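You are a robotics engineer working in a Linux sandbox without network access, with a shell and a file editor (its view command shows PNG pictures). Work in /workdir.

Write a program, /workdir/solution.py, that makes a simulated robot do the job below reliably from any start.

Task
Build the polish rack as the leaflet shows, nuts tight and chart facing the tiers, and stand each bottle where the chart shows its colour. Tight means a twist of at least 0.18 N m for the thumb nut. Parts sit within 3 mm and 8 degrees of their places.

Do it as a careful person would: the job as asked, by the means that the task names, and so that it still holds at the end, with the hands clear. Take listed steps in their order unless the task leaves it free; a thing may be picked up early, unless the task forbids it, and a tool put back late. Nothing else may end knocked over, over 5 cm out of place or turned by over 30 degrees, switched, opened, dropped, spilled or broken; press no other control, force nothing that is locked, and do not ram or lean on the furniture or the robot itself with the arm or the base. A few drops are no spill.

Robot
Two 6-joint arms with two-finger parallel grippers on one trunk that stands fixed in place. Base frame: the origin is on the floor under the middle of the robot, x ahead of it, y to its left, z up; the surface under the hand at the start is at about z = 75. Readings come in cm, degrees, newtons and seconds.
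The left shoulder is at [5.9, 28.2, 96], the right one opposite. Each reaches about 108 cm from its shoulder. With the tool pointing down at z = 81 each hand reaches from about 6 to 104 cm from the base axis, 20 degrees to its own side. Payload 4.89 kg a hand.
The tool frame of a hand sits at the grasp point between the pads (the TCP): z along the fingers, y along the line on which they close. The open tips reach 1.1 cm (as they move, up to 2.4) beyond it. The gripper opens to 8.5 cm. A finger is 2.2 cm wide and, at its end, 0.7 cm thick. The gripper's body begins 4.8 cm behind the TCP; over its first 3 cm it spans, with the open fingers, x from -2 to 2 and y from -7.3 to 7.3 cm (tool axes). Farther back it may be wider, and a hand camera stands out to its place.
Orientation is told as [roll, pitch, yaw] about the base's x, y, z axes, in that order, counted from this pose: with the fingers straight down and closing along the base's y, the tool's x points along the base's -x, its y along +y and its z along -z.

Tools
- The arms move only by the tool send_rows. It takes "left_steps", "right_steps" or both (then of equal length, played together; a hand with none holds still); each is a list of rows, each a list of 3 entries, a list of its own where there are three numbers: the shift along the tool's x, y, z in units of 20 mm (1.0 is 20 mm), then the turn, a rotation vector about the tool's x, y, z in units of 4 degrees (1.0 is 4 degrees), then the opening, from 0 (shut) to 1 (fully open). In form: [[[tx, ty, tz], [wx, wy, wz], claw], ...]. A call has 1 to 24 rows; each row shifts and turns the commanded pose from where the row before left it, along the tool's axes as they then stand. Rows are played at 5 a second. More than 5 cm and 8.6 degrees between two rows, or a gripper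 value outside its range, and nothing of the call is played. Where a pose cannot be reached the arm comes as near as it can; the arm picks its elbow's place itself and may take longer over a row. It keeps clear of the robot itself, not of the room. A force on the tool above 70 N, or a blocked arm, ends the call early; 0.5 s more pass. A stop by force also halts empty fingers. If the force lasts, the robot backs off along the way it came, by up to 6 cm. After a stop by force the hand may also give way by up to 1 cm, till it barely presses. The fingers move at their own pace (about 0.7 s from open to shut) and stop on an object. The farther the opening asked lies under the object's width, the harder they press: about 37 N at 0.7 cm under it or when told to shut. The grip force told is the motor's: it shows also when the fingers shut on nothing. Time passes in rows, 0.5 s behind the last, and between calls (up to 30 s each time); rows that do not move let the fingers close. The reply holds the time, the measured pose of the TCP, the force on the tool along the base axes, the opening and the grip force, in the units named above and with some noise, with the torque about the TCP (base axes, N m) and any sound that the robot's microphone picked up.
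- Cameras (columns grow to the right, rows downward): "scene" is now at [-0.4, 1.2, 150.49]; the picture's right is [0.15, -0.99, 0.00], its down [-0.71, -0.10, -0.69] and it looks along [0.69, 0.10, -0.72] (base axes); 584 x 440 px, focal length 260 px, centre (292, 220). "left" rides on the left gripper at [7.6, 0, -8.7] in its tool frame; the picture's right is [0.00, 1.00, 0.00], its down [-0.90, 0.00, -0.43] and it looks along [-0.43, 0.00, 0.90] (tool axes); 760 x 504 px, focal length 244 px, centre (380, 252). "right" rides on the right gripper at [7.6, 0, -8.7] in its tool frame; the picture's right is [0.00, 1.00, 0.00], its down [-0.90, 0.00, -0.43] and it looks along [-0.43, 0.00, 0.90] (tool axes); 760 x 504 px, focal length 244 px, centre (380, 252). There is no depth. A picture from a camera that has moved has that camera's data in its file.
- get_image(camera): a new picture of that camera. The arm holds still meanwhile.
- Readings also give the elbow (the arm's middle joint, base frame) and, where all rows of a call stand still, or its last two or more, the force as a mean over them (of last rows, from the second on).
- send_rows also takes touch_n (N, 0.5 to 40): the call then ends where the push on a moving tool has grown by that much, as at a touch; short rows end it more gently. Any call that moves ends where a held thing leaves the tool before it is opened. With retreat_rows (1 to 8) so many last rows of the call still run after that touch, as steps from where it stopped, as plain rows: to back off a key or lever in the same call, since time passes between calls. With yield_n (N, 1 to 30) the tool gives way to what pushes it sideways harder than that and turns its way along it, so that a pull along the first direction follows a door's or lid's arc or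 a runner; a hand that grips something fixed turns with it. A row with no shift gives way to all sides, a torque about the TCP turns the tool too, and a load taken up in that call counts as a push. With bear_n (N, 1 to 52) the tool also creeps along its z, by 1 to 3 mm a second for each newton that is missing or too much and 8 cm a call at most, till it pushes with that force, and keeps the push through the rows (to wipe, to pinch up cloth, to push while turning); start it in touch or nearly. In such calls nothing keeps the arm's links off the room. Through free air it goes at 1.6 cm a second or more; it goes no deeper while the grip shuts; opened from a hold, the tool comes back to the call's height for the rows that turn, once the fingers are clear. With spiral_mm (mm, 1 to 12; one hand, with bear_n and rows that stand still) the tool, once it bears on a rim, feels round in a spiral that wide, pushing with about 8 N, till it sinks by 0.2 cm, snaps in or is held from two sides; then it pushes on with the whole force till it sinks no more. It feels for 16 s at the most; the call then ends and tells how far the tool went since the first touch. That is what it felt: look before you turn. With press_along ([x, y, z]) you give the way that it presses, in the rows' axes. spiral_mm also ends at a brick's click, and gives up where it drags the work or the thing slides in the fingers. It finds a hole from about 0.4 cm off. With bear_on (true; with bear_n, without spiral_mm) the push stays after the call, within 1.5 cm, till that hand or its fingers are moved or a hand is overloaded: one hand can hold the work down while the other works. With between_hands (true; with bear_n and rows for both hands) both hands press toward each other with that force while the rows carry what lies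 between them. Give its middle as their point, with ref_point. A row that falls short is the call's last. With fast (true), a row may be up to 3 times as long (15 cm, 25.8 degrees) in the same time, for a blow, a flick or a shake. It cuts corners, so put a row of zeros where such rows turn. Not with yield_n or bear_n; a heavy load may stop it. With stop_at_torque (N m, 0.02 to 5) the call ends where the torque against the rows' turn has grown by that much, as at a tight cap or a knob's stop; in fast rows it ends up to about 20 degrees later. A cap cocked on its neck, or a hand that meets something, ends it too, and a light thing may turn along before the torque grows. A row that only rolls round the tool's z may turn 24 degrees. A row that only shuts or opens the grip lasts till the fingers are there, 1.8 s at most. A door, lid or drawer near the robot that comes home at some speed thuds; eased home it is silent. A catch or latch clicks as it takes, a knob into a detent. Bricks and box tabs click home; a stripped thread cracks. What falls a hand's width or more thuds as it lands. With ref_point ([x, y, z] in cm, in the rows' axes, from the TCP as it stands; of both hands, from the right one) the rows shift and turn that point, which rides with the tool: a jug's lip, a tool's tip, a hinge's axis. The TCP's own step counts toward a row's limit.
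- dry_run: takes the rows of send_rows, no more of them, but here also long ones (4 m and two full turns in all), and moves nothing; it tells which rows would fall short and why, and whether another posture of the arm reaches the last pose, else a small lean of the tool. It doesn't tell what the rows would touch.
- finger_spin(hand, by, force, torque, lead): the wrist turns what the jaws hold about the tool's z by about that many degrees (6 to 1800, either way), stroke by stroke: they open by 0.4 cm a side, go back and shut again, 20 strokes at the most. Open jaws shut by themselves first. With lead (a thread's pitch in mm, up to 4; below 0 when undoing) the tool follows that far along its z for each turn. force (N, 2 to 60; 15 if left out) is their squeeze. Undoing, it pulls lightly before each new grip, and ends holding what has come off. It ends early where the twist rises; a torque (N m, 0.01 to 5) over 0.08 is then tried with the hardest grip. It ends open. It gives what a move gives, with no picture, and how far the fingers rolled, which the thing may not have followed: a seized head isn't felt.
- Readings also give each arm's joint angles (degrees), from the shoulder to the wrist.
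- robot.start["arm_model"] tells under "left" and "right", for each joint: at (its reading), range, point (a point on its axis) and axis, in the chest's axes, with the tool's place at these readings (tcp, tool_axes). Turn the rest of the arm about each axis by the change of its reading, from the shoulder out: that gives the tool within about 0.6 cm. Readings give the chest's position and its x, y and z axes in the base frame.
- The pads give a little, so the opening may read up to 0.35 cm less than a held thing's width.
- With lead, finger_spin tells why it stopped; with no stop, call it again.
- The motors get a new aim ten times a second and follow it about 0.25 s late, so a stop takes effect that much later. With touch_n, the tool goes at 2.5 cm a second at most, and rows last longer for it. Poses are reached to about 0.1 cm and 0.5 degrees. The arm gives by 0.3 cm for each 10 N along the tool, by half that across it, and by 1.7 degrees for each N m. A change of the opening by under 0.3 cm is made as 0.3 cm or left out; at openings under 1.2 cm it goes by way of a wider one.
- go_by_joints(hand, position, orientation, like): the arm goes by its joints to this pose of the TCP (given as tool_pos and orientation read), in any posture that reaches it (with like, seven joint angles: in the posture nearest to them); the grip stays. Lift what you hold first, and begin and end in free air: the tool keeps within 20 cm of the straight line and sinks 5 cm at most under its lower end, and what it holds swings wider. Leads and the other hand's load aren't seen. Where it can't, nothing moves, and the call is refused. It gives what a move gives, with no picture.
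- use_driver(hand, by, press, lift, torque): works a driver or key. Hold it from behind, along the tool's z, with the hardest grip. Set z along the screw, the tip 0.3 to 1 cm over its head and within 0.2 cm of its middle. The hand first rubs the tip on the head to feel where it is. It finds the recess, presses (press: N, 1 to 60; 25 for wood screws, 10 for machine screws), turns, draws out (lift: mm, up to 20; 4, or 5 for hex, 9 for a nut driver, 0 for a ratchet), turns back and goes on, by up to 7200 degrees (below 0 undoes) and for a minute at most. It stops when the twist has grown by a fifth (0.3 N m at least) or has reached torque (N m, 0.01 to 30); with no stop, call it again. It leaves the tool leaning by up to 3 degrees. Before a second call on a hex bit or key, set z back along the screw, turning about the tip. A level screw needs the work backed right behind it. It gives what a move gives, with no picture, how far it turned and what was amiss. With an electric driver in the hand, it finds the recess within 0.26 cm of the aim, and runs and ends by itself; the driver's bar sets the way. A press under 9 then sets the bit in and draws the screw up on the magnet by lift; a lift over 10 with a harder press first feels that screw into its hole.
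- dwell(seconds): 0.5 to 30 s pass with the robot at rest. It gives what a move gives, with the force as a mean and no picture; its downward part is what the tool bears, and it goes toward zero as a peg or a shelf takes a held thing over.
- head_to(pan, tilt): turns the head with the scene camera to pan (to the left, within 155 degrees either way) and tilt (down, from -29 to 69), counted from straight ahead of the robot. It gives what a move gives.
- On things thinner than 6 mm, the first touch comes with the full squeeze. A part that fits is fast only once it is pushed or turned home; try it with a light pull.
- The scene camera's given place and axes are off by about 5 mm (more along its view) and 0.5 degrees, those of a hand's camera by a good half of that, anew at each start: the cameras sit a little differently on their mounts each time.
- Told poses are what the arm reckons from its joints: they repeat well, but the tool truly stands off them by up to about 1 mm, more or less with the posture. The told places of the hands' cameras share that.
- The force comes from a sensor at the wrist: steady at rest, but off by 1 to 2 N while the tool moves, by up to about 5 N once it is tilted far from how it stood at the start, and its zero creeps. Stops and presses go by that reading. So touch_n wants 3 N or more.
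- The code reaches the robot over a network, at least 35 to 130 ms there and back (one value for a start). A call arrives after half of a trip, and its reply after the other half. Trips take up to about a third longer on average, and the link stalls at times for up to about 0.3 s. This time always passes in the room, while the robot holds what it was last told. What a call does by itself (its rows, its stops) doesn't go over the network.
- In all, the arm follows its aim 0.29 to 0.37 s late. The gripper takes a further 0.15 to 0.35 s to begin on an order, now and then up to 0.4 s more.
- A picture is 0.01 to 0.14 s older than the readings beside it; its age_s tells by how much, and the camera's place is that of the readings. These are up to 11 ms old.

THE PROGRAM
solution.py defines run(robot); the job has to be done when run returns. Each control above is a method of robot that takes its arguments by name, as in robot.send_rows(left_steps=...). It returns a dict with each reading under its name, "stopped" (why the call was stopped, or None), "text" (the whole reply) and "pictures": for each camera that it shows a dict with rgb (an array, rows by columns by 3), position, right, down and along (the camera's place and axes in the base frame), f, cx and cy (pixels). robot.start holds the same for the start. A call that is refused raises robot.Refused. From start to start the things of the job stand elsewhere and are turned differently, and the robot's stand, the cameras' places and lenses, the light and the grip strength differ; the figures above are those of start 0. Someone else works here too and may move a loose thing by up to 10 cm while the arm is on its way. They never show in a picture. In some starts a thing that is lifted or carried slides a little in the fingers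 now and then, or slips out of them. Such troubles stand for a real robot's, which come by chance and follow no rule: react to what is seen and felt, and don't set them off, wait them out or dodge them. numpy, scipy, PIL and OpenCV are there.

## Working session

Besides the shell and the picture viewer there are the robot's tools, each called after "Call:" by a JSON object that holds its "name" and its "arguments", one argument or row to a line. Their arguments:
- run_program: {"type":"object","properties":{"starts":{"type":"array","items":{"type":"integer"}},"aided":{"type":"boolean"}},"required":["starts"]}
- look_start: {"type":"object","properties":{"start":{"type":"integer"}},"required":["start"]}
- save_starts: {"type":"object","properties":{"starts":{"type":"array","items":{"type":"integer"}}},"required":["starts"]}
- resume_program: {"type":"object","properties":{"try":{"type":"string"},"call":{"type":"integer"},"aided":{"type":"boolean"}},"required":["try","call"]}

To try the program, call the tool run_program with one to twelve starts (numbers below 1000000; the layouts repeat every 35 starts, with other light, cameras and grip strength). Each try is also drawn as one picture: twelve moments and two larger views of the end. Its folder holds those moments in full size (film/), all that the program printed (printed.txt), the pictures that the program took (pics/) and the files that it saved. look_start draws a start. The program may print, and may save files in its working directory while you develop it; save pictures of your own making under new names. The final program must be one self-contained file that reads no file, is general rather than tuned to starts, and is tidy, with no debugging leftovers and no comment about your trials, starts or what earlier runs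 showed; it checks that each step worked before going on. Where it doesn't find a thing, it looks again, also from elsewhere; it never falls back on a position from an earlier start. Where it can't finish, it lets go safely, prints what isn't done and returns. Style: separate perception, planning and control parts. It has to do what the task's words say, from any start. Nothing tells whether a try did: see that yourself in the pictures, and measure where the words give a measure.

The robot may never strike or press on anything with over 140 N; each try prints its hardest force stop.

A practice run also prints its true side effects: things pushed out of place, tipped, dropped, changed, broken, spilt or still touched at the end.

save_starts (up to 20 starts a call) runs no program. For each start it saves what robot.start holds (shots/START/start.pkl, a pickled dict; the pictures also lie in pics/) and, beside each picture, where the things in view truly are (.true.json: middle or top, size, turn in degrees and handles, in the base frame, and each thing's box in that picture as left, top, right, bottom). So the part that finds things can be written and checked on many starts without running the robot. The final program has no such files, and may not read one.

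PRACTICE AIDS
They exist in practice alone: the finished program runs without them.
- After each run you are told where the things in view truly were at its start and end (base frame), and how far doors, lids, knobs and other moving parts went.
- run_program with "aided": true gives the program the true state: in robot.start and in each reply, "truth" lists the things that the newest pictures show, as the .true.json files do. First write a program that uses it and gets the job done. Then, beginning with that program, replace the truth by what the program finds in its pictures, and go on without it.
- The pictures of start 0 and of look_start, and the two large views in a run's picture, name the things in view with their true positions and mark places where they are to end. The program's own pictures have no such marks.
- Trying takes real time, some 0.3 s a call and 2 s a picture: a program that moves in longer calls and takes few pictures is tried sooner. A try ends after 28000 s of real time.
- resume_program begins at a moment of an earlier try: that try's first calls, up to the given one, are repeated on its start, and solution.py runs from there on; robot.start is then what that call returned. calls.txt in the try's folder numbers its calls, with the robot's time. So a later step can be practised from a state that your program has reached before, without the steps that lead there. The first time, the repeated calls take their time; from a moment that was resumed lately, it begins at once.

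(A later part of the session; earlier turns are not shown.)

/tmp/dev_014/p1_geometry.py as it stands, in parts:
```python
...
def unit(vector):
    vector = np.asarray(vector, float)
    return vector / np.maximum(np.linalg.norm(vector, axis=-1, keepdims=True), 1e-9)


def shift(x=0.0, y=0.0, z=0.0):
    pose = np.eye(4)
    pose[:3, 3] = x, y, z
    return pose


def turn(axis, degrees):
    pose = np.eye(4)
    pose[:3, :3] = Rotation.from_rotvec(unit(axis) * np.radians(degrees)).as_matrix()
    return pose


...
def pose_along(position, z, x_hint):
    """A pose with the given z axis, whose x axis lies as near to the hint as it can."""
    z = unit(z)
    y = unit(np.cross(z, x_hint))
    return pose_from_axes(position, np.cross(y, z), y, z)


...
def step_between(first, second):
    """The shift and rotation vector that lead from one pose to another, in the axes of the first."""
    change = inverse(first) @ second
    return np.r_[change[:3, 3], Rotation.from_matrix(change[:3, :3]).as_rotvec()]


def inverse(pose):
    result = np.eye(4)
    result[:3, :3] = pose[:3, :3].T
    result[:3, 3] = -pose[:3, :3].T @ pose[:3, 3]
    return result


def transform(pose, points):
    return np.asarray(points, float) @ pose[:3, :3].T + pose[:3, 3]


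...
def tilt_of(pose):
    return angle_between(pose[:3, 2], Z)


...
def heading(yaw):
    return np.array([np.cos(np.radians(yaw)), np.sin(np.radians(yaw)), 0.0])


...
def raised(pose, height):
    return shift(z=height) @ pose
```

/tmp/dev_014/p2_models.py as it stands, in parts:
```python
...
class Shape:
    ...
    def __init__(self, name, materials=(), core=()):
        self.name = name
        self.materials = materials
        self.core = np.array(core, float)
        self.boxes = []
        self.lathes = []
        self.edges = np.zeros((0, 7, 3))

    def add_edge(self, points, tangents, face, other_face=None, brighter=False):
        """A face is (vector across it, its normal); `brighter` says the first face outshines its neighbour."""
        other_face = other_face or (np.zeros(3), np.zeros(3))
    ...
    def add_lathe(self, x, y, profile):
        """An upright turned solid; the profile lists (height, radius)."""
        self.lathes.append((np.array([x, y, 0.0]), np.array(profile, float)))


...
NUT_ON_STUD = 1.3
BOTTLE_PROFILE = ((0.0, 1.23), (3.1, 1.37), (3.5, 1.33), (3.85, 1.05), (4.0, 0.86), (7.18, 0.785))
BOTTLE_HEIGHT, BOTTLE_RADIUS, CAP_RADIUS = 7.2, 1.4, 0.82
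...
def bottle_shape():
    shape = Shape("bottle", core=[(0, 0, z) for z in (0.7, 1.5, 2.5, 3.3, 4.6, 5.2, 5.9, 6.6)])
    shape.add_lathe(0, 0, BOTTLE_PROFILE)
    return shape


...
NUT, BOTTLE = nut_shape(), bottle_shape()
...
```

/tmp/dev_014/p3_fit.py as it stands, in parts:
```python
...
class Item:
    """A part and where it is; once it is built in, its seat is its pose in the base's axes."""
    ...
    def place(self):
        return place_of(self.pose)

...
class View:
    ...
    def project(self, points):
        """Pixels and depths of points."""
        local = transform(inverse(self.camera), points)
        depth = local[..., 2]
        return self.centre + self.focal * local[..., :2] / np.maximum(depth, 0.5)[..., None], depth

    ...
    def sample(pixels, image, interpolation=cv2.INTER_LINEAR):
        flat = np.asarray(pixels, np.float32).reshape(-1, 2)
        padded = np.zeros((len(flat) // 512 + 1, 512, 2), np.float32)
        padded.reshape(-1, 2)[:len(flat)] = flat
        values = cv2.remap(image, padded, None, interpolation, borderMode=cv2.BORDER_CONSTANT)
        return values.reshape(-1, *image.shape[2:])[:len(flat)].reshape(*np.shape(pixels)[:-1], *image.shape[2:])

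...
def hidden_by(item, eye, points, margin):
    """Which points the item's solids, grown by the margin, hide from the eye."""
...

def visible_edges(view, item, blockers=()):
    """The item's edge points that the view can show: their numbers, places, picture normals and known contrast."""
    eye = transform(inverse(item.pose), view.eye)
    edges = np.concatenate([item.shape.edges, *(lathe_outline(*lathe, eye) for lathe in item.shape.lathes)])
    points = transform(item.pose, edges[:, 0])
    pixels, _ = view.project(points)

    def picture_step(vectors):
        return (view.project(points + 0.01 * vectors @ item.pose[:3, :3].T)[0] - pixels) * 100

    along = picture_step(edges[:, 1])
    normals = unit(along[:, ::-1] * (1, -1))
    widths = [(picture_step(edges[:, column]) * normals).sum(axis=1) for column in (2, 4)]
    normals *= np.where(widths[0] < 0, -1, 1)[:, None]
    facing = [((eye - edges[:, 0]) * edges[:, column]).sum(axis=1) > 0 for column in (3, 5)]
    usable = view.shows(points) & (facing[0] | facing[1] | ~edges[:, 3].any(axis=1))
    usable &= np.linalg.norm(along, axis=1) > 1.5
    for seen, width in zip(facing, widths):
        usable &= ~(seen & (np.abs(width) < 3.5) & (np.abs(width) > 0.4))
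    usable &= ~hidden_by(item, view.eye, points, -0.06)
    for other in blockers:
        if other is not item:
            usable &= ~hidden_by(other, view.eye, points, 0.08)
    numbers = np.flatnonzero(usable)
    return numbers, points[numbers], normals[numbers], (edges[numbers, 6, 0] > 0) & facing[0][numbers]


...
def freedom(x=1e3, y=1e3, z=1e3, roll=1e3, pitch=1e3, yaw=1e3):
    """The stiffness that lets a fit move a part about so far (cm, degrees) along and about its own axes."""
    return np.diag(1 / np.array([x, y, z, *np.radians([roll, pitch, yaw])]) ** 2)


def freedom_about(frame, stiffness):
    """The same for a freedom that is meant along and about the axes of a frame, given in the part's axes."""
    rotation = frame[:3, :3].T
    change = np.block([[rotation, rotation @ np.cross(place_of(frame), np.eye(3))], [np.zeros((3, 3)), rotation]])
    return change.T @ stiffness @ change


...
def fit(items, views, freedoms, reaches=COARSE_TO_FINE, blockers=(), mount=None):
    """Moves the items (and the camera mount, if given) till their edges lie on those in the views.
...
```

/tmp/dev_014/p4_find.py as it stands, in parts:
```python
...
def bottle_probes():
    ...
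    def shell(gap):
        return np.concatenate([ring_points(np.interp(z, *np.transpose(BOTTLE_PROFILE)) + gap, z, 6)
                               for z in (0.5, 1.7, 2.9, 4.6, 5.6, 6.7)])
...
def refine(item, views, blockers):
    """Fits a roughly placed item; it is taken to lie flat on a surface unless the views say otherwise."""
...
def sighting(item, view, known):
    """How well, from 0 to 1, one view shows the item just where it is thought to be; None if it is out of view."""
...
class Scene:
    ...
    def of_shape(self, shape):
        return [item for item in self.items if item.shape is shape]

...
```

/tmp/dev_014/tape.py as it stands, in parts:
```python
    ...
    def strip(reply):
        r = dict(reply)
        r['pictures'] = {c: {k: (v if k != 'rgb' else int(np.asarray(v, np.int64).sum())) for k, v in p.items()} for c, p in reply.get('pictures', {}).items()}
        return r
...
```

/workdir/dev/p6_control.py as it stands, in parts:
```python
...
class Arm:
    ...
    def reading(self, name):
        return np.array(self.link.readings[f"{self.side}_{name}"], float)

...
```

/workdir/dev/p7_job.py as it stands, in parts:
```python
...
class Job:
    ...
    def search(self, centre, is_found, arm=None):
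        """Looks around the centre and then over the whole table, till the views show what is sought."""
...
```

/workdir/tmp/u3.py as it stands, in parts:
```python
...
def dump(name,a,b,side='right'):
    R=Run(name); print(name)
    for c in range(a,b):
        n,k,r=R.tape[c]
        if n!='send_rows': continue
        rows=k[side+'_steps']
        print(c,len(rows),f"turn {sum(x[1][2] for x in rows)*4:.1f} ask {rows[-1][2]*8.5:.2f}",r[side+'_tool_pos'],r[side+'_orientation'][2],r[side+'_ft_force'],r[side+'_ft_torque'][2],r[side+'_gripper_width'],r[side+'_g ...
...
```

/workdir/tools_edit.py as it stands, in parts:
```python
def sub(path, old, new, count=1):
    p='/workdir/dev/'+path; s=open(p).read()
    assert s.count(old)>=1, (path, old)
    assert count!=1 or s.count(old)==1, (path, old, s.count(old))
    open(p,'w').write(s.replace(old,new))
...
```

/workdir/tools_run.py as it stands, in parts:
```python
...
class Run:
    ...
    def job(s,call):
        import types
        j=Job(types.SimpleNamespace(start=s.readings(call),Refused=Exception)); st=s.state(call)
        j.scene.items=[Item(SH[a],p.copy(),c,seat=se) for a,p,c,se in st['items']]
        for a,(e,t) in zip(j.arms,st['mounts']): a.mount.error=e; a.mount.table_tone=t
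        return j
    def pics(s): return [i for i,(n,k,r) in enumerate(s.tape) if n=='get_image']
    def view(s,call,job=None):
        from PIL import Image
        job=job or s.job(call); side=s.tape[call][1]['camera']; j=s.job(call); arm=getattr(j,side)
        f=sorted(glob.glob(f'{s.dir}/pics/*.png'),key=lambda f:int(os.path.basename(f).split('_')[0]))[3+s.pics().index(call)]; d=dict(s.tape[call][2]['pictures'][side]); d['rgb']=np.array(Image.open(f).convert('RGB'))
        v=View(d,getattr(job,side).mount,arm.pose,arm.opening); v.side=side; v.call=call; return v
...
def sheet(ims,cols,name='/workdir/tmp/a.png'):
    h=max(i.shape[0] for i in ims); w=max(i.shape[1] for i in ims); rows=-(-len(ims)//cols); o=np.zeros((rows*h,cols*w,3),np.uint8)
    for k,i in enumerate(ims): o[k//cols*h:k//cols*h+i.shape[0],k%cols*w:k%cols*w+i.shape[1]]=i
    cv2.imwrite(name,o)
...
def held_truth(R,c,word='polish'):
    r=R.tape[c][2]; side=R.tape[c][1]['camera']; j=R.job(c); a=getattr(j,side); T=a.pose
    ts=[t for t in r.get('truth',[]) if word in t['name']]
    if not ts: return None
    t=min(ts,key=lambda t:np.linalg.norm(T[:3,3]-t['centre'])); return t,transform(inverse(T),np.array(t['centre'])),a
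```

View /workdir/tmp/a.png

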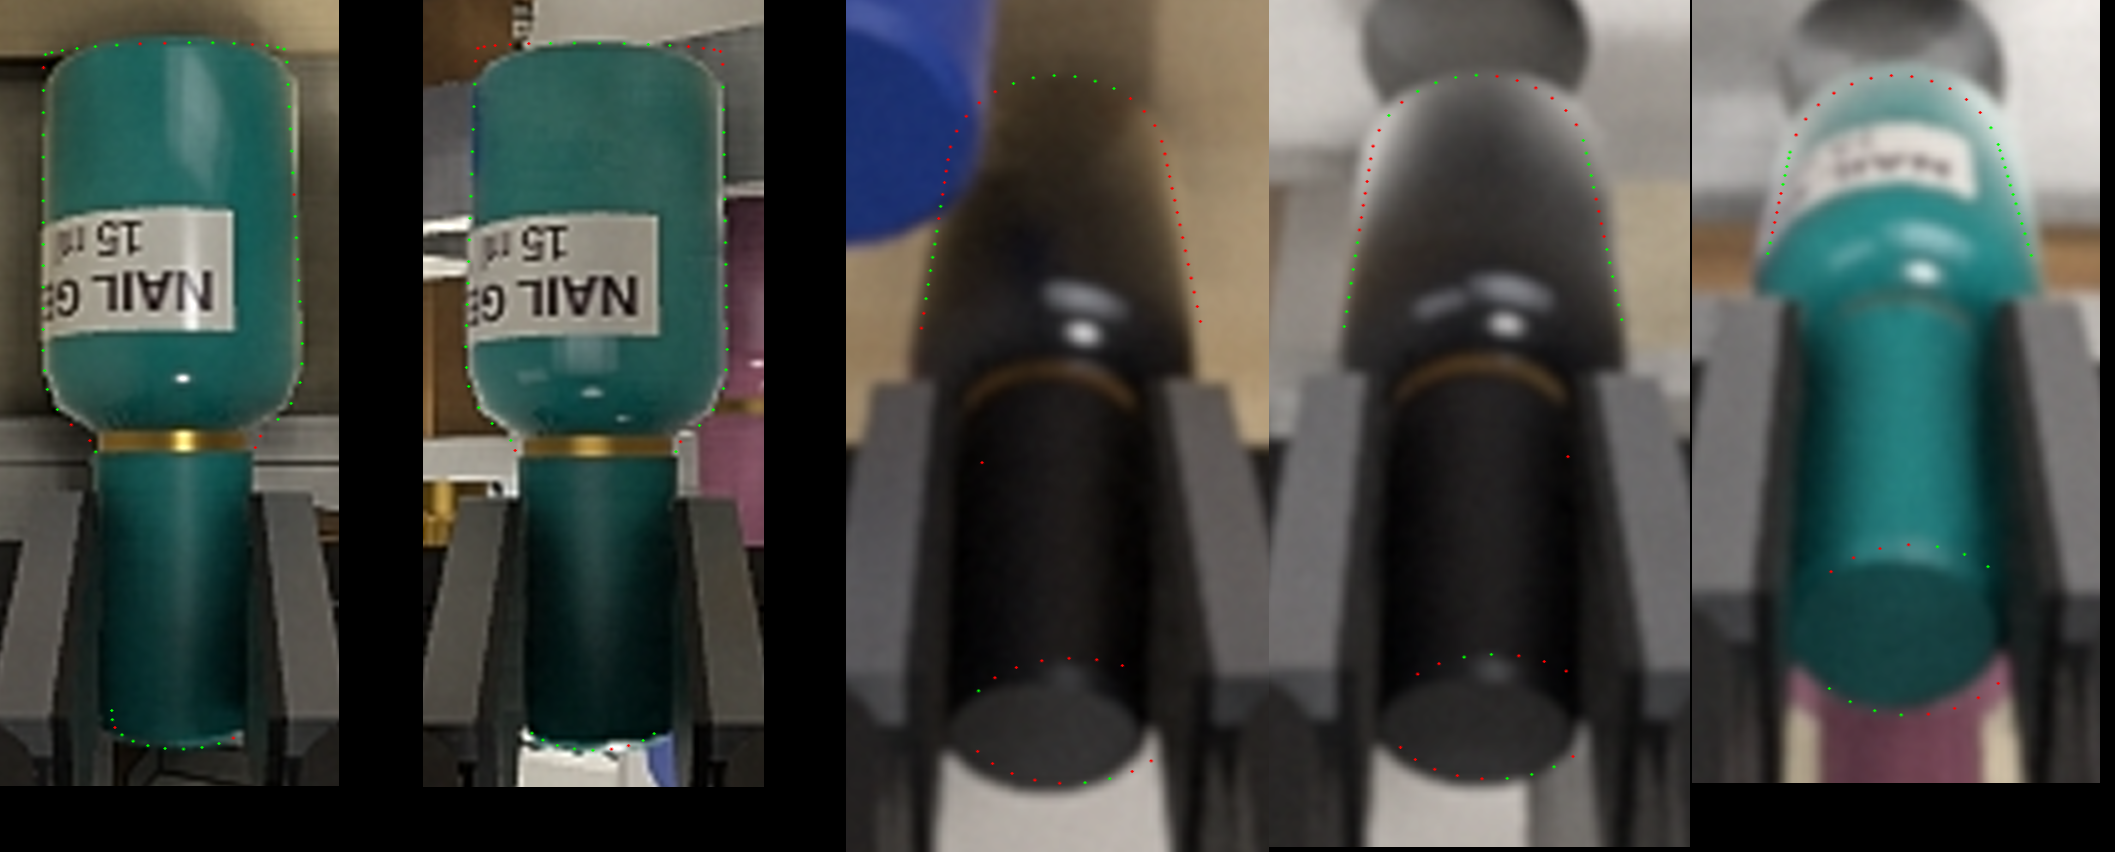

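```bash
cd /workdir; cat > tmp/v5.py <<'E'
exec(open('/workdir/tools_run.py').read())
R=Run('014_start32'); ims=[]
for c,ax in ((374,heading(0)*np.sin(np.radians(60))+Z*0.5),(378,heading(0)*np.sin(np.radians(60))+Z*0.5),(381,Z),(385,None)):
    v=R.view(c); t,p,a=held_truth(R,c); C=np.array(t['centre'])
    if c==385:
        t=[t for t in R.tape[c][2]['truth'] if 'polish' in t['name'] and abs(t['centre'][1]+4.6)<.5 and t['centre'][2]<87][0]; C=np.array(t['centre']); ax=Z
    side=unit(np.cross(ax,v.eye-C)); zs=np.arange(-0.6,7.8,0.01); rs=np.arange(-2,2,0.01)
    P=C+(zs[:,None,None]-3.6)*ax+rs[None,:,None]*side
    im=v.sample(v.project(P)[0],v.rgb,cv2.INTER_CUBIC)[...,::-1].clip(0,255); im=(255*(im/255)**0.7).astype(np.uint8).copy()
    for z in range(8): cv2.line(im,(0,z*100+60),(30,z*100+60),(0,0,255)); cv2.line(im,(370,z*100+60),(400,z*100+60),(0,0,255))
    for r in (-1.4,-0.8,0,0.8,1.4):
        for z in range(0,840,20): cv2.circle(im,(int(200+r*100),z),1,(0,0,255))
    ims.append(im); print(c,np.linalg.norm(v.eye-C).round(1),round((v.eye-C)@ax+3.6,1))
sheet(ims,4)
E
python3 tmp/v5.py
```

```text
374 18.4 7.2
378 13.4 4.5
381 13.3 4.3
385 16.3 5.4
```

View /workdir/tmp/a.png

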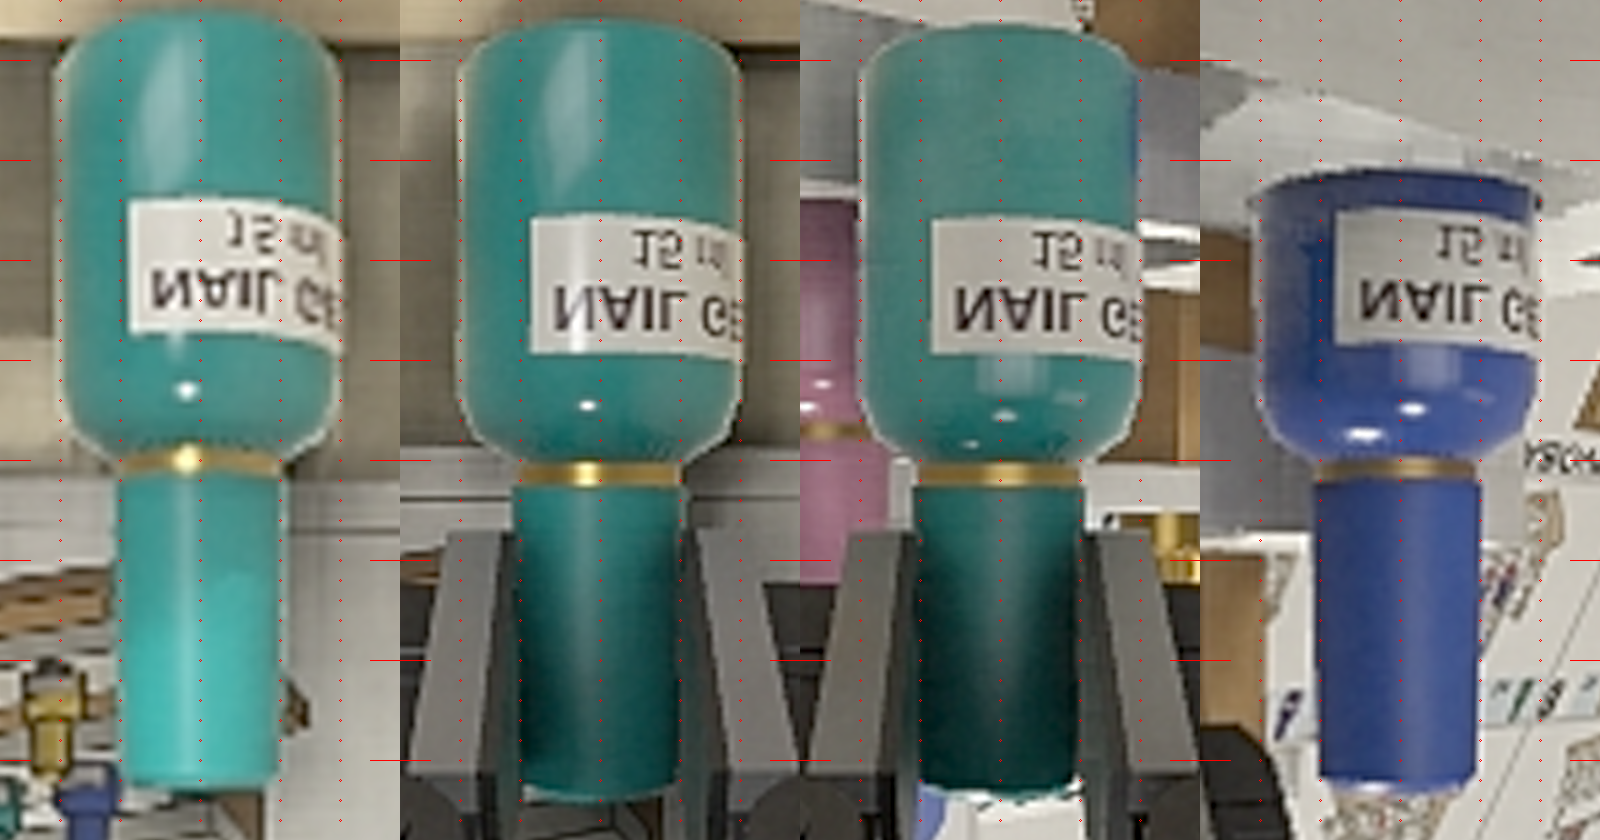

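```bash
cd /workdir; cat > /tmp/ed10.py <<'E'
exec(open('/workdir/tools_edit.py').read())
sub('p2_models.py','BOTTLE_PROFILE = ((0.0, 1.23), (3.1, 1.37), (3.5, 1.33), (3.85, 1.05), (4.0, 0.86), (7.18, 0.785))',
'''BODY_PROFILE = ((0.0, 1.2), (0.2, 1.38), (3.35, 1.38), (3.72, 1.23), (4.0, 0.82))
CAP_PROFILE = ((4.2, 0.85), (7.17, 0.77))''')
sub('p2_models.py','''    shape.add_lathe(0, 0, BOTTLE_PROFILE)
''','''    shape.add_lathe(0, 0, BODY_PROFILE)
    shape.add_lathe(0, 0, CAP_PROFILE)
    shape.glossy_below = 3.0
''')
sub('p2_models.py','''        self.edges = np.zeros((0, 7, 3))

''','''        self.edges = np.zeros((0, 7, 3))
        self.glossy_below = -np.inf

''')
sub('p4_find.py','np.transpose(BOTTLE_PROFILE)','np.transpose(BODY_PROFILE + CAP_PROFILE)')
sub('p3_fit.py','''    usable &= ~hidden_by(item, view.eye, points, -0.06)
''','''    # Seen at a grazing angle, a glossy wall mirrors its surroundings and shows no outline.
    usable &= (edges[:, 0, 2] > item.shape.glossy_below) | (np.abs(unit(eye - edges[:, 0])[:, 2]) < GRAZING)
    usable &= ~hidden_by(item, view.eye, points, -0.06)
''')
sub('p3_fit.py','''def visible_edges(''','''GRAZING = 0.7


def visible_edges(''')
E
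python3 /tmp/ed10.py
cat > tmp/v6.py <<'E'
exec(open('/workdir/tools_run.py').read())
# confirm accuracy on the two near views before each bottle grip
def cases(names):
    for name in names:
        R=Run(name); P=R.pics()
        for k,c in enumerate(P):
            if c<250: continue
            h=held_truth(R,c)
            if not h: continue
            t,p,a=h
            if a.opening<2.95 and a.reading('grip_force')>5 and np.linalg.norm(p)<5:
                first=R.job(P[k-1]).left.reading('grip_force')<5 and R.job(P[k-1]).right.reading('grip_force')<5
                yield R,k,c,t,first
if __name__=='__main__' and len(sys.argv)==1:
  for gz in (0.7,0.85,1.1):
    GRAZING=gz; E=[]; S=[]
    for R,k,c,t,first in cases(('014_start4','014_start3','014_start32')):
        if not first or 335<c<470 and R.dir[-2:]=='t3' or c>570: continue
        P=R.pics(); j=R.job(c); V=[R.view(x,j) for x in P[k-2:k]]; t=held_truth(R,P[k-1])[0] if 0 else t
        b=min(j.scene.of_shape(BOTTLE),key=lambda b:np.linalg.norm(b.middle-t['centre'])); t0=min([x for x in R.tape[P[k-1]][2]['truth'] if 'polish' in x['name']],key=lambda x:np.linalg.norm(b.middle-x['centre']))
        refine(b,V,j.scene.items); e=transform(b.pose,(0,0,3.6))-t0['centre']; E.append([*(e@V[1].tool[:3,:3]),tilt_of(b.pose)-t0['tilt']]); S.append((b.support,sighting(b,V[1],j.scene.items)))
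    E=np.array(E); print(gz,len(E),E.mean(0).round(2),E.std(0).round(2),np.abs(E).max(0).round(2),np.min(S,0).round(2),np.mean(S,0).round(2))
E
python3 tmp/v6.py
```

```text
Traceback (most recent call last):
  File "/workdir/tmp/v6.py", line 22, in <module>
    E=np.array(E); print(gz,len(E),E.mean(0).round(2),E.std(0).round(2),np.abs(E).max(0).round(2),np.min(S,0).round(2),np.mean(S,0).round(2))
                                                                                                  ~~~~~~^^^^^
TypeError: '<=' not supported between instances of 'float' and 'NoneType'
```

```bash
cd /workdir; sed -i 's/S.append((b.support,sighting(b,V\[1\],j.scene.items)))/S.append((b.support,sighting(b,V[1],j.scene.items) or -1)); S[-1][1]<0.4 and gz==0.7 and print(R.dir[-3:],c,show(b),S[-1],len(visible_edges(V[1],b,j.scene.items)[0]))/' tmp/v6.py; python3 tmp/v6.py
```

```text
t32 425 bottle purple [72.94, 4.63, 85.27] [-0.0, 0.0, -0.36] s=0.00 (0.0, -1) 0
0.7 26 [-0.03 -0.03 -0.01  0.01] [0.06 0.04 0.03 0.06] [0.25 0.11 0.15 0.34] [ 0. -1.] [0.76 0.67]
0.85 26 [-0.03 -0.03 -0.01  0.01] [0.06 0.04 0.03 0.06] [0.25 0.11 0.15 0.34] [ 0. -1.] [0.76 0.68]
1.1 26 [-0.03 -0.03 -0.01  0.01] [0.06 0.04 0.03 0.06] [0.25 0.12 0.15 0.34] [ 0. -1.] [0.75 0.67]
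```

```bash
cd /workdir; cat > tmp/v7.py <<'E'
sys_argv=1
import sys; sys.argv.append('x'); exec(open('/workdir/tmp/v6.py').read())
D=[]
for R,k,c,t,first in cases(('014_start4','014_start3','014_start32')):
    if 335<c<470 and R.dir[-2:]=='t3' or c>570 or c==328: continue
    v=R.view(c); j=R.job(c); C=transform(inverse(v.tool),np.array(t['centre']))
    if first:
        ax=Z if t['tilt']<20 else np.array([np.sin(np.radians(60)),0,0.5]); axl=v.tool[:3,:3].T@ax
    b=v.tool@pose_along(C-3.6*axl,axl,X); others=[i for i in j.scene.items if i.shape is not BOTTLE or i.seat is not None or 0]
    D.append((R.dir[-3:],c,v,b,others,t['tilt']))
pickle.dump([(a,c,b,t) for a,c,v,b,o,t in D],open('/workdir/tmp/held.pkl','wb'))
for gz in (0.7,1.1):
  for pr in ((0.4,4),(0.2,2)):
    GRAZING=gz; E=[]
    for name,c,v,b,others,tilt in D:
        it=Item(BOTTLE,b); pads=inverse(b)@v.tool@shift(z=1.2)
        fit([it],[v],[freedom_about(pads,freedom(pr[0],0.05,pr[0],0.1,pr[1],0.2))],blockers=others)
        d=step_between(b,it.pose); dt=(b[:3,:3]@d[:3])@v.tool[:3,:3]; pit=np.degrees((b[:3,:3]@d[3:])@v.tool[:3,1]); E.append((dt[0],dt[2],pit,it.support))
        if name=='t32' and 377<c<403 and pr[0]==0.4 and gz==0.7: print(c,tilt,np.round(E[-1],2))
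    E=np.array([e for e,d in zip(E,D) if not(d[0]=='t32' and 377<d[1]<403)]); print(gz,pr,len(E),E.mean(0).round(2),E.std(0).round(2),np.abs(E).max(0).round(2),E[:,3].min())
E
python3 tmp/v7.py
```

```text
378 60 [ 0.04 -0.17  0.95  0.9 ]
381 1 [ 0.01 -0.11  1.21  0.86]
385 7 [ 0.03 -0.01 -0.84  0.67]
388 7 [ 0.06 -0.14  0.38  0.62]
392 7 [ 0.04 -0.09  0.74  0.74]
395 6 [ 0.19 -0.37  1.34  0.77]
399 7 [ 0.13 -0.18  0.54  0.78]
402 7 [-0.19  0.19 -5.07  0.88]
0.7 (0.4, 4) 50 [0.18 0.   2.59 0.68] [0.2  0.11 1.72 0.15] [0.55 0.26 5.66 1.  ] 0.40625
0.7 (0.2, 2) 50 [ 0.06 -0.05  0.85  0.66] [0.1  0.04 0.84 0.15] [0.25 0.17 2.47 1.  ] 0.40625
1.1 (0.4, 4) 50 [0.06 0.05 1.95 0.72] [0.14 0.13 1.35 0.1 ] [0.5  0.34 4.58 0.98] 0.5172413793103449
1.1 (0.2, 2) 50 [ 0.01 -0.04  0.59  0.69] [0.12 0.06 0.98 0.1 ] [0.23 0.18 2.35 0.91] 0.4827586206896552
```

```bash
cd /workdir
python3 - <<'E'
import re
for n in ('014_start4','014_start1','014_start3','014_start32'):
    step=''; o=[]
    for l in open(f'/workdir/runs/{n}/log.txt'):
        if '=====' in l: step=l.split('===== ')[1].strip()
        m=re.search(r'measure_load slip (\[.*?\]) s=(\S+)',l)
        if m:
            s=eval(m[1])
            if max(map(abs,s[:3]))>0.2 or max(map(abs,s[3:]))>1.5 or float(m[2])<0.6 and 'bottle' not in step: o.append(f'{step}: slip {s} {m[2]}')
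        m=re.search(r'confirm (\w+) .* moved (\[.*\])',l)
        if m and (m[1]=='False' or max(map(abs,eval(m[2])[:3]))>0.4): o.append(f'{step}: confirm {m[1]} {m[2]}')
        if 'spiral' in l: o.append(f'{step}: spiral')
        if 'tighten' in l: o.append('tw '+l.split('tighten ')[1][:5])
        m=re.search(r'insert (\w+) off (\[.*\])',l)
        if m and abs(eval(m[2])[2])>0.2: o.append(f'{step}: ins {m[1]} {eval(m[2])[:3]}')
        m=re.search(r'track_rack (\w+) (\[.*\])',l)
        if m and (m[1]=='False' or max(map(abs,eval(m[2])[:3]))>0.25): o.append(f'{step}: rack {m[1]} {m[2]}')
    print(n,'; '.join(o)[:1500])
E
```

```text
014_start4 right side: ins True [0.07, -0.03, -0.46]; left side: ins True [0.12, -0.0, -0.55]; chart: slip [0.01, 0.02, 0.42, 1.75, 0.15, -0.03] 0.79; chart: ins True [0.12, 0.06, -0.39]; tw 0.245; tw 0.240; tw 0.240; tw 0.230; pink bottle: slip [-0.01, -0.0, -0.26, 0.0, 0.1, -0.0] 0.61; purple bottle: spiral; purple bottle: ins True [-0.06, -0.04, -0.43]; teal bottle: slip [0.02, 0.0, -0.32, -0.0, -0.1, -0.0] 0.47; teal bottle: ins True [0.11, -0.01, -0.25]; green bottle: slip [0.01, 0.0, -0.39, -0.0, 0.1, 0.0] 0.46; green bottle: ins True [0.06, -0.01, -0.29]; orange bottle: slip [0.03, -0.0, -1.47, 0.0, -0.2, 0.0] 0.44; red bottle: slip [0.02, -0.0, -1.43, 0.0, 0.1, -0.0] 0.56; red bottle: ins True [-0.1, -0.0, -0.26]
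014_start1 right side: spiral; right side: ins True [0.17, -0.02, -0.77]; left side: spiral; left side: ins True [-0.13, -0.05, -0.58]
014_start3 right side: slip [0.01, 0.0, 0.07, -0.0, 0.04, 0.0] 0.47; right side: spiral; right side: ins True [0.04, -0.1, -0.43]; top tier: ins True [0.02, 0.04, -0.47]; chart: spiral; chart: ins True [0.04, -0.24, -0.3]; tw 0.270; tw 0.290
014_start32 left side: slip [-0.08, 0.02, -0.25, 0.01, 0.91, -0.04] 0.80; tw 0.280; tw 0.320; pink bottle: slip [-0.07, 0.0, -0.34, -0.0, 0.0, 0.0] 0.58; purple bottle: spiral; teal bottle: spiral; teal bottle: ins False [-0.07, -0.01, 1.28]; teal bottle: spiral; teal bottle: ins False [-0.11, -0.25, 1.12]; teal bottle: spiral; teal bottle: ins False [-0.35, 0.4, 1.12]; teal bottle: confirm False [-0.19, 0.18, -0.9, -0.0, 0.0, -0.0]
```

```bash
cd /workdir; cat > /tmp/ed11.py <<'E'
exec(open('/workdir/tools_edit.py').read())
sub('p2_models.py','''    shape.glossy_below = 3.0
''','')
sub('p2_models.py','''        self.glossy_below = -np.inf
''','')
sub('p3_fit.py','''    # Seen at a grazing angle, a glossy wall mirrors its surroundings and shows no outline.
    usable &= (edges[:, 0, 2] > item.shape.glossy_below) | (np.abs(unit(eye - edges[:, 0])[:, 2]) < GRAZING)
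''','')
sub('p3_fit.py','''GRAZING = 0.7


''','')
E
python3 /tmp/ed11.py
cat > tmp/v8.py <<'E'
import sys; sys.argv.append('x'); exec(open('/workdir/tmp/v6.py').read())
D=[]
for R,k,c,t,first in cases(('014_start4','014_start3','014_start32')):
    if 335<c<470 and R.dir[-2:]=='t3' or c>570 or c==328 or 377<c<403 and R.dir[-2:]=='32': continue
    v=R.view(c); j=R.job(c); C=transform(inverse(v.tool),np.array(t['centre']))
    if first: axl=v.tool[:3,:3].T@Z; v0=v; continue
    b=v.tool@pose_along(C-3.6*axl,axl,X); others=[i for i in j.scene.items if i.shape is not BOTTLE or i.seat is not None or 0]
    D.append((R.dir[-3:],c,v,b,others,v0))
if len(sys.argv)==2:
  for name,c,v,b,others,v0 in D:
    o=[]
    for sag in (-1.3,-0.8,-0.4,0,0.4,0.8,1.3):
        it=Item(BOTTLE,raised(b,-sag)); fit([it],[v],[freedom(0.03,0.03,0.3,0.3,0.3,0.3)],(5,4,3,2,2),blockers=others); o.append(f'{it.place[2]-b[2,3]:5.2f}/{it.support:.2f}')
    print(name,c,*o)
E
python3 tmp/v8.py
```

```text
rt4 402  1.31/0.29  0.90/0.30  0.26/0.57  0.04/0.65 -0.37/0.43 -0.77/0.41 -1.13/0.38
rt4 418  1.37/0.33  0.81/0.29  0.23/0.44  0.08/0.50 -0.25/0.55 -0.81/0.59 -1.22/0.50
rt4 434  1.40/0.18  0.91/0.27  0.30/0.37  0.00/0.73 -0.36/0.51 -0.80/0.61 -1.21/0.48
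rt4 451  1.41/0.40  0.93/0.35  0.26/0.49  0.08/0.56 -0.30/0.33 -0.76/0.49 -1.16/0.39
rt4 467  1.32/0.20  0.89/0.21  0.23/0.52 -0.05/0.72 -0.31/0.49 -0.82/0.60 -1.44/0.41
rt4 483  1.42/0.37  0.80/0.16  0.28/0.38  0.08/0.43 -0.45/0.27 -0.78/0.34 -1.36/0.40
rt4 499  1.36/0.31  0.85/0.21  0.41/0.20  0.07/0.53 -0.36/0.43 -0.81/0.43 -1.26/0.45
rt4 515  1.39/0.28  0.82/0.26  0.21/0.56  0.09/0.59 -0.27/0.45 -0.85/0.57 -1.44/0.61
rt4 531  1.29/0.21  0.78/0.32  0.29/0.49  0.02/0.60 -0.42/0.29 -0.77/0.44 -1.36/0.45
rt3 311  1.35/0.27  0.80/0.21  0.10/0.54 -0.00/0.68 -0.18/0.45 -0.46/0.30 -1.51/0.38
rt3 330  1.34/0.19  0.75/0.19  0.24/0.47  0.03/0.75 -0.15/0.32 -0.79/0.45 -1.37/0.48
rt3 482  1.25/0.35  0.98/0.42  0.19/0.49  0.04/0.71 -0.34/0.49 -0.78/0.53 -1.13/0.37
rt3 498  1.32/0.23  0.81/0.36  0.17/0.65 -0.04/0.65 -0.15/0.70 -0.76/0.62 -1.32/0.49
rt3 514  1.45/0.26  0.73/0.27  0.19/0.57  0.03/0.69 -0.12/0.55 -0.67/0.56 -1.38/0.38
rt3 530  1.39/0.36  0.83/0.39  0.26/0.48  0.08/0.67 -0.40/0.59 -0.69/0.51 -1.15/0.47
rt3 546  1.34/0.19  0.80/0.05  0.12/0.36  0.05/0.52 -0.28/0.35 -0.48/0.45 -1.47/0.50
rt3 562  1.31/0.32  0.82/0.26  0.14/0.61 -0.00/0.78 -0.20/0.57 -0.56/0.56 -1.38/0.48
t32 332  1.32/0.46  0.80/0.42  0.13/0.76  0.02/0.81 -0.21/0.71 -0.82/0.53 -1.17/0.50
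t32 348  1.30/0.28  0.88/0.40  0.18/0.63  0.03/0.85 -0.28/0.58 -0.74/0.48 -1.18/0.41
t32 365  1.28/0.38  0.89/0.40  0.28/0.51  0.01/0.88 -0.27/0.66 -0.78/0.61 -1.20/0.51
t32 428  1.30/0.24  0.65/0.23  0.36/0.42  0.10/0.56 -0.41/0.37 -0.62/0.32 -1.26/0.35
t32 445  1.45/0.39  0.96/0.30  0.22/0.51  0.08/0.69 -0.39/0.48 -0.72/0.49 -1.31/0.48
t32 461  1.24/0.35  0.81/0.38  0.21/0.57  0.11/0.77 -0.38/0.68 -0.83/0.63 -1.18/0.49
t32 477  1.31/0.28  0.81/0.30  0.23/0.59  0.11/0.73 -0.40/0.39 -0.69/0.58 -1.33/0.50
t32 493  1.34/0.39  0.76/0.39  0.21/0.65  0.02/0.83 -0.20/0.53 -0.76/0.55 -1.38/0.46
```

```bash
cd /workdir; cat > tmp/v9.py <<'E'
import sys; sys.argv.append('x'); exec(open('/workdir/tmp/v6.py').read())
def bottle_slip(hold, first_view, view):
    eye = transform(inverse(first_view.tool @ hold), first_view.eye)
    heights = np.arange(1.0, 7.18, 0.05)
    radii = np.interp(heights, *np.transpose(BODY_PROFILE + CAP_PROFILE))
    top = np.arange(0.95, -1.2, -0.07) * radii[-1]
    strip = np.array([np.column_stack([np.r_[np.sqrt(radii ** 2 - y ** 2), top], np.full(len(radii) + len(top), y),
                                       np.r_[heights, np.full(len(top), heights[-1])]]) for y in np.linspace(-0.4, 0.4, 5)])
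    strip = transform(hold @ turn(Z, np.degrees(np.arctan2(eye[1], eye[0]))), strip)

    def pattern(seen, slips):
        points = np.array([transform(seen.tool @ slip, strip) for slip in slips])
        tones = seen.sample(seen.project(points)[0], seen.log_rgb)
        slopes = np.tanh(8 * ndimage.gaussian_filter1d(tones, 1.2, axis=2, order=1))
        return unit((slopes - ndimage.uniform_filter1d(slopes, 15, axis=2)).reshape(len(slips), -1))

    pads = shift(z=1.2)
    G=list(itertools.product(np.arange(-0.8, 2.01, 0.05), np.arange(-18, 18.1, 1.5)))
    slips = [pads @ turn(Y, swing) @ inverse(pads) @ shift(*-slide * hold[:3, 2]) for slide, swing in G]
    scores = pattern(view, slips) @ pattern(first_view, [np.eye(4)])[0]
    G=np.array(G); k=scores.argmax(); far=(np.abs(G[:,0]-G[k,0])>0.3)|(np.abs(G[:,1]-G[k,1])>6)
    return G[k].round(2),scores[k].round(2),scores[np.abs(G).sum(1).argmin()].round(2),scores[far].max().round(2)
for R,k,c,t,first in cases(('014_start4','014_start3','014_start32')):
    if 335<c<470 and R.dir[-2:]=='t3' or c>570: continue
    v=R.view(c); C=transform(inverse(v.tool),np.array(t['centre']))
    if first:
        axl=v.tool[:3,:3].T@(Z if t['tilt']<20 else np.array([np.sin(np.radians(60)),0,0.5])); v0=v; hold=pose_along(C-3.6*axl,axl,X); C0=C; continue
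    t0=time.time(); print(R.dir[-3:],c,*bottle_slip(hold,v0,v),'true',round((C0-C)@axl,1),t['tilt'],end=' |\n' if c%2 else ' | ')
print(time.time()-t0)
E
python3 tmp/v9.py
```

```text
rt4 402 [0.05 0.  ] 0.87 0.81 0.68 true 0.0 2 | rt4 418 [ 0.1 -1.5] 0.76 0.68 0.5 true 0.1 2 | rt4 434 [ 0. -3.] 0.71 0.46 0.55 true -0.0 1 | rt4 451 [ 0.05 -1.5 ] 0.84 0.82 0.54 true 0.1 1 |
rt4 467 [0. 0.] 0.84 0.84 0.41 true -0.0 1 |
rt4 483 [-0.05  0.  ] 0.82 0.79 0.46 true 0.1 1 |
rt4 499 [ 0.05 -3.  ] 0.77 0.77 0.73 true -0.0 1 |
rt4 515 [0. 0.] 0.83 0.83 0.45 true -0.0 2 |
rt4 531 [-0.05  0.  ] 0.76 0.73 0.44 true 0.0 2 |
rt3 311 [ -0.65 -18.  ] 0.39 0.13 0.36 true -0.0 1 |
rt3 328 [-0.35 18.  ] 0.26 0.15 0.18 true -0.0 1 | rt3 330 [-0.05  0.  ] 0.93 0.89 0.39 true -0.0 0 | rt3 482 [0.05 1.5 ] 0.47 0.4 0.4 true 0.0 0 | rt3 498 [0.1 1.5] 0.63 0.34 0.36 true 0.0 1 | rt3 514 [0.1 0. ] 0.67 0.41 0.43 true 0.0 0 | rt3 530 [0.05 0.  ] 0.39 0.31 0.37 true -0.0 3 | rt3 546 [-0.2 -9. ] 0.29 0.09 0.29 true 0.0 1 | rt3 562 [ -0.4 -15. ] 0.4 0.09 0.35 true -0.0 1 | t32 332 [0.25 4.5 ] 0.65 -0.19 0.53 true 0.3 0 | t32 348 [0.05 0.  ] 0.72 0.52 0.53 true -0.0 0 | t32 365 [0. 0.] 0.88 0.88 0.41 true -0.0 0 |
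t32 381 [ 0.05 -6.  ] 0.7 0.66 0.7 true 0.0 1 |
t32 385 [ 0.1 -9. ] 0.69 0.42 0.61 true -0.1 7 |
t32 388 [  0.1 -10.5] 0.7 0.54 0.62 true -0.0 7 | t32 392 [ 0.  -7.5] 0.77 0.62 0.69 true -0.1 7 | t32 395 [ 0.  -7.5] 0.77 0.57 0.67 true -0.1 6 |
t32 399 [ -0.1 -10.5] 0.54 0.04 0.49 true -0.2 7 |
t32 402 [-0.1 -9. ] 0.52 0.09 0.45 true -0.2 7 | t32 428 [0.05 0.  ] 0.81 0.77 0.39 true 0.0 1 | t32 445 [0. 0.] 0.62 0.62 0.4 true -0.0 0 |
t32 461 [0. 0.] 0.81 0.81 0.39 true 0.1 1 |
t32 477 [-0.05  0.  ] 0.8 0.74 0.39 true -0.1 0 |
t32 493 [-0.05  0.  ] 0.54 0.45 0.41 true -0.1 0 |
0.11043953895568848
```

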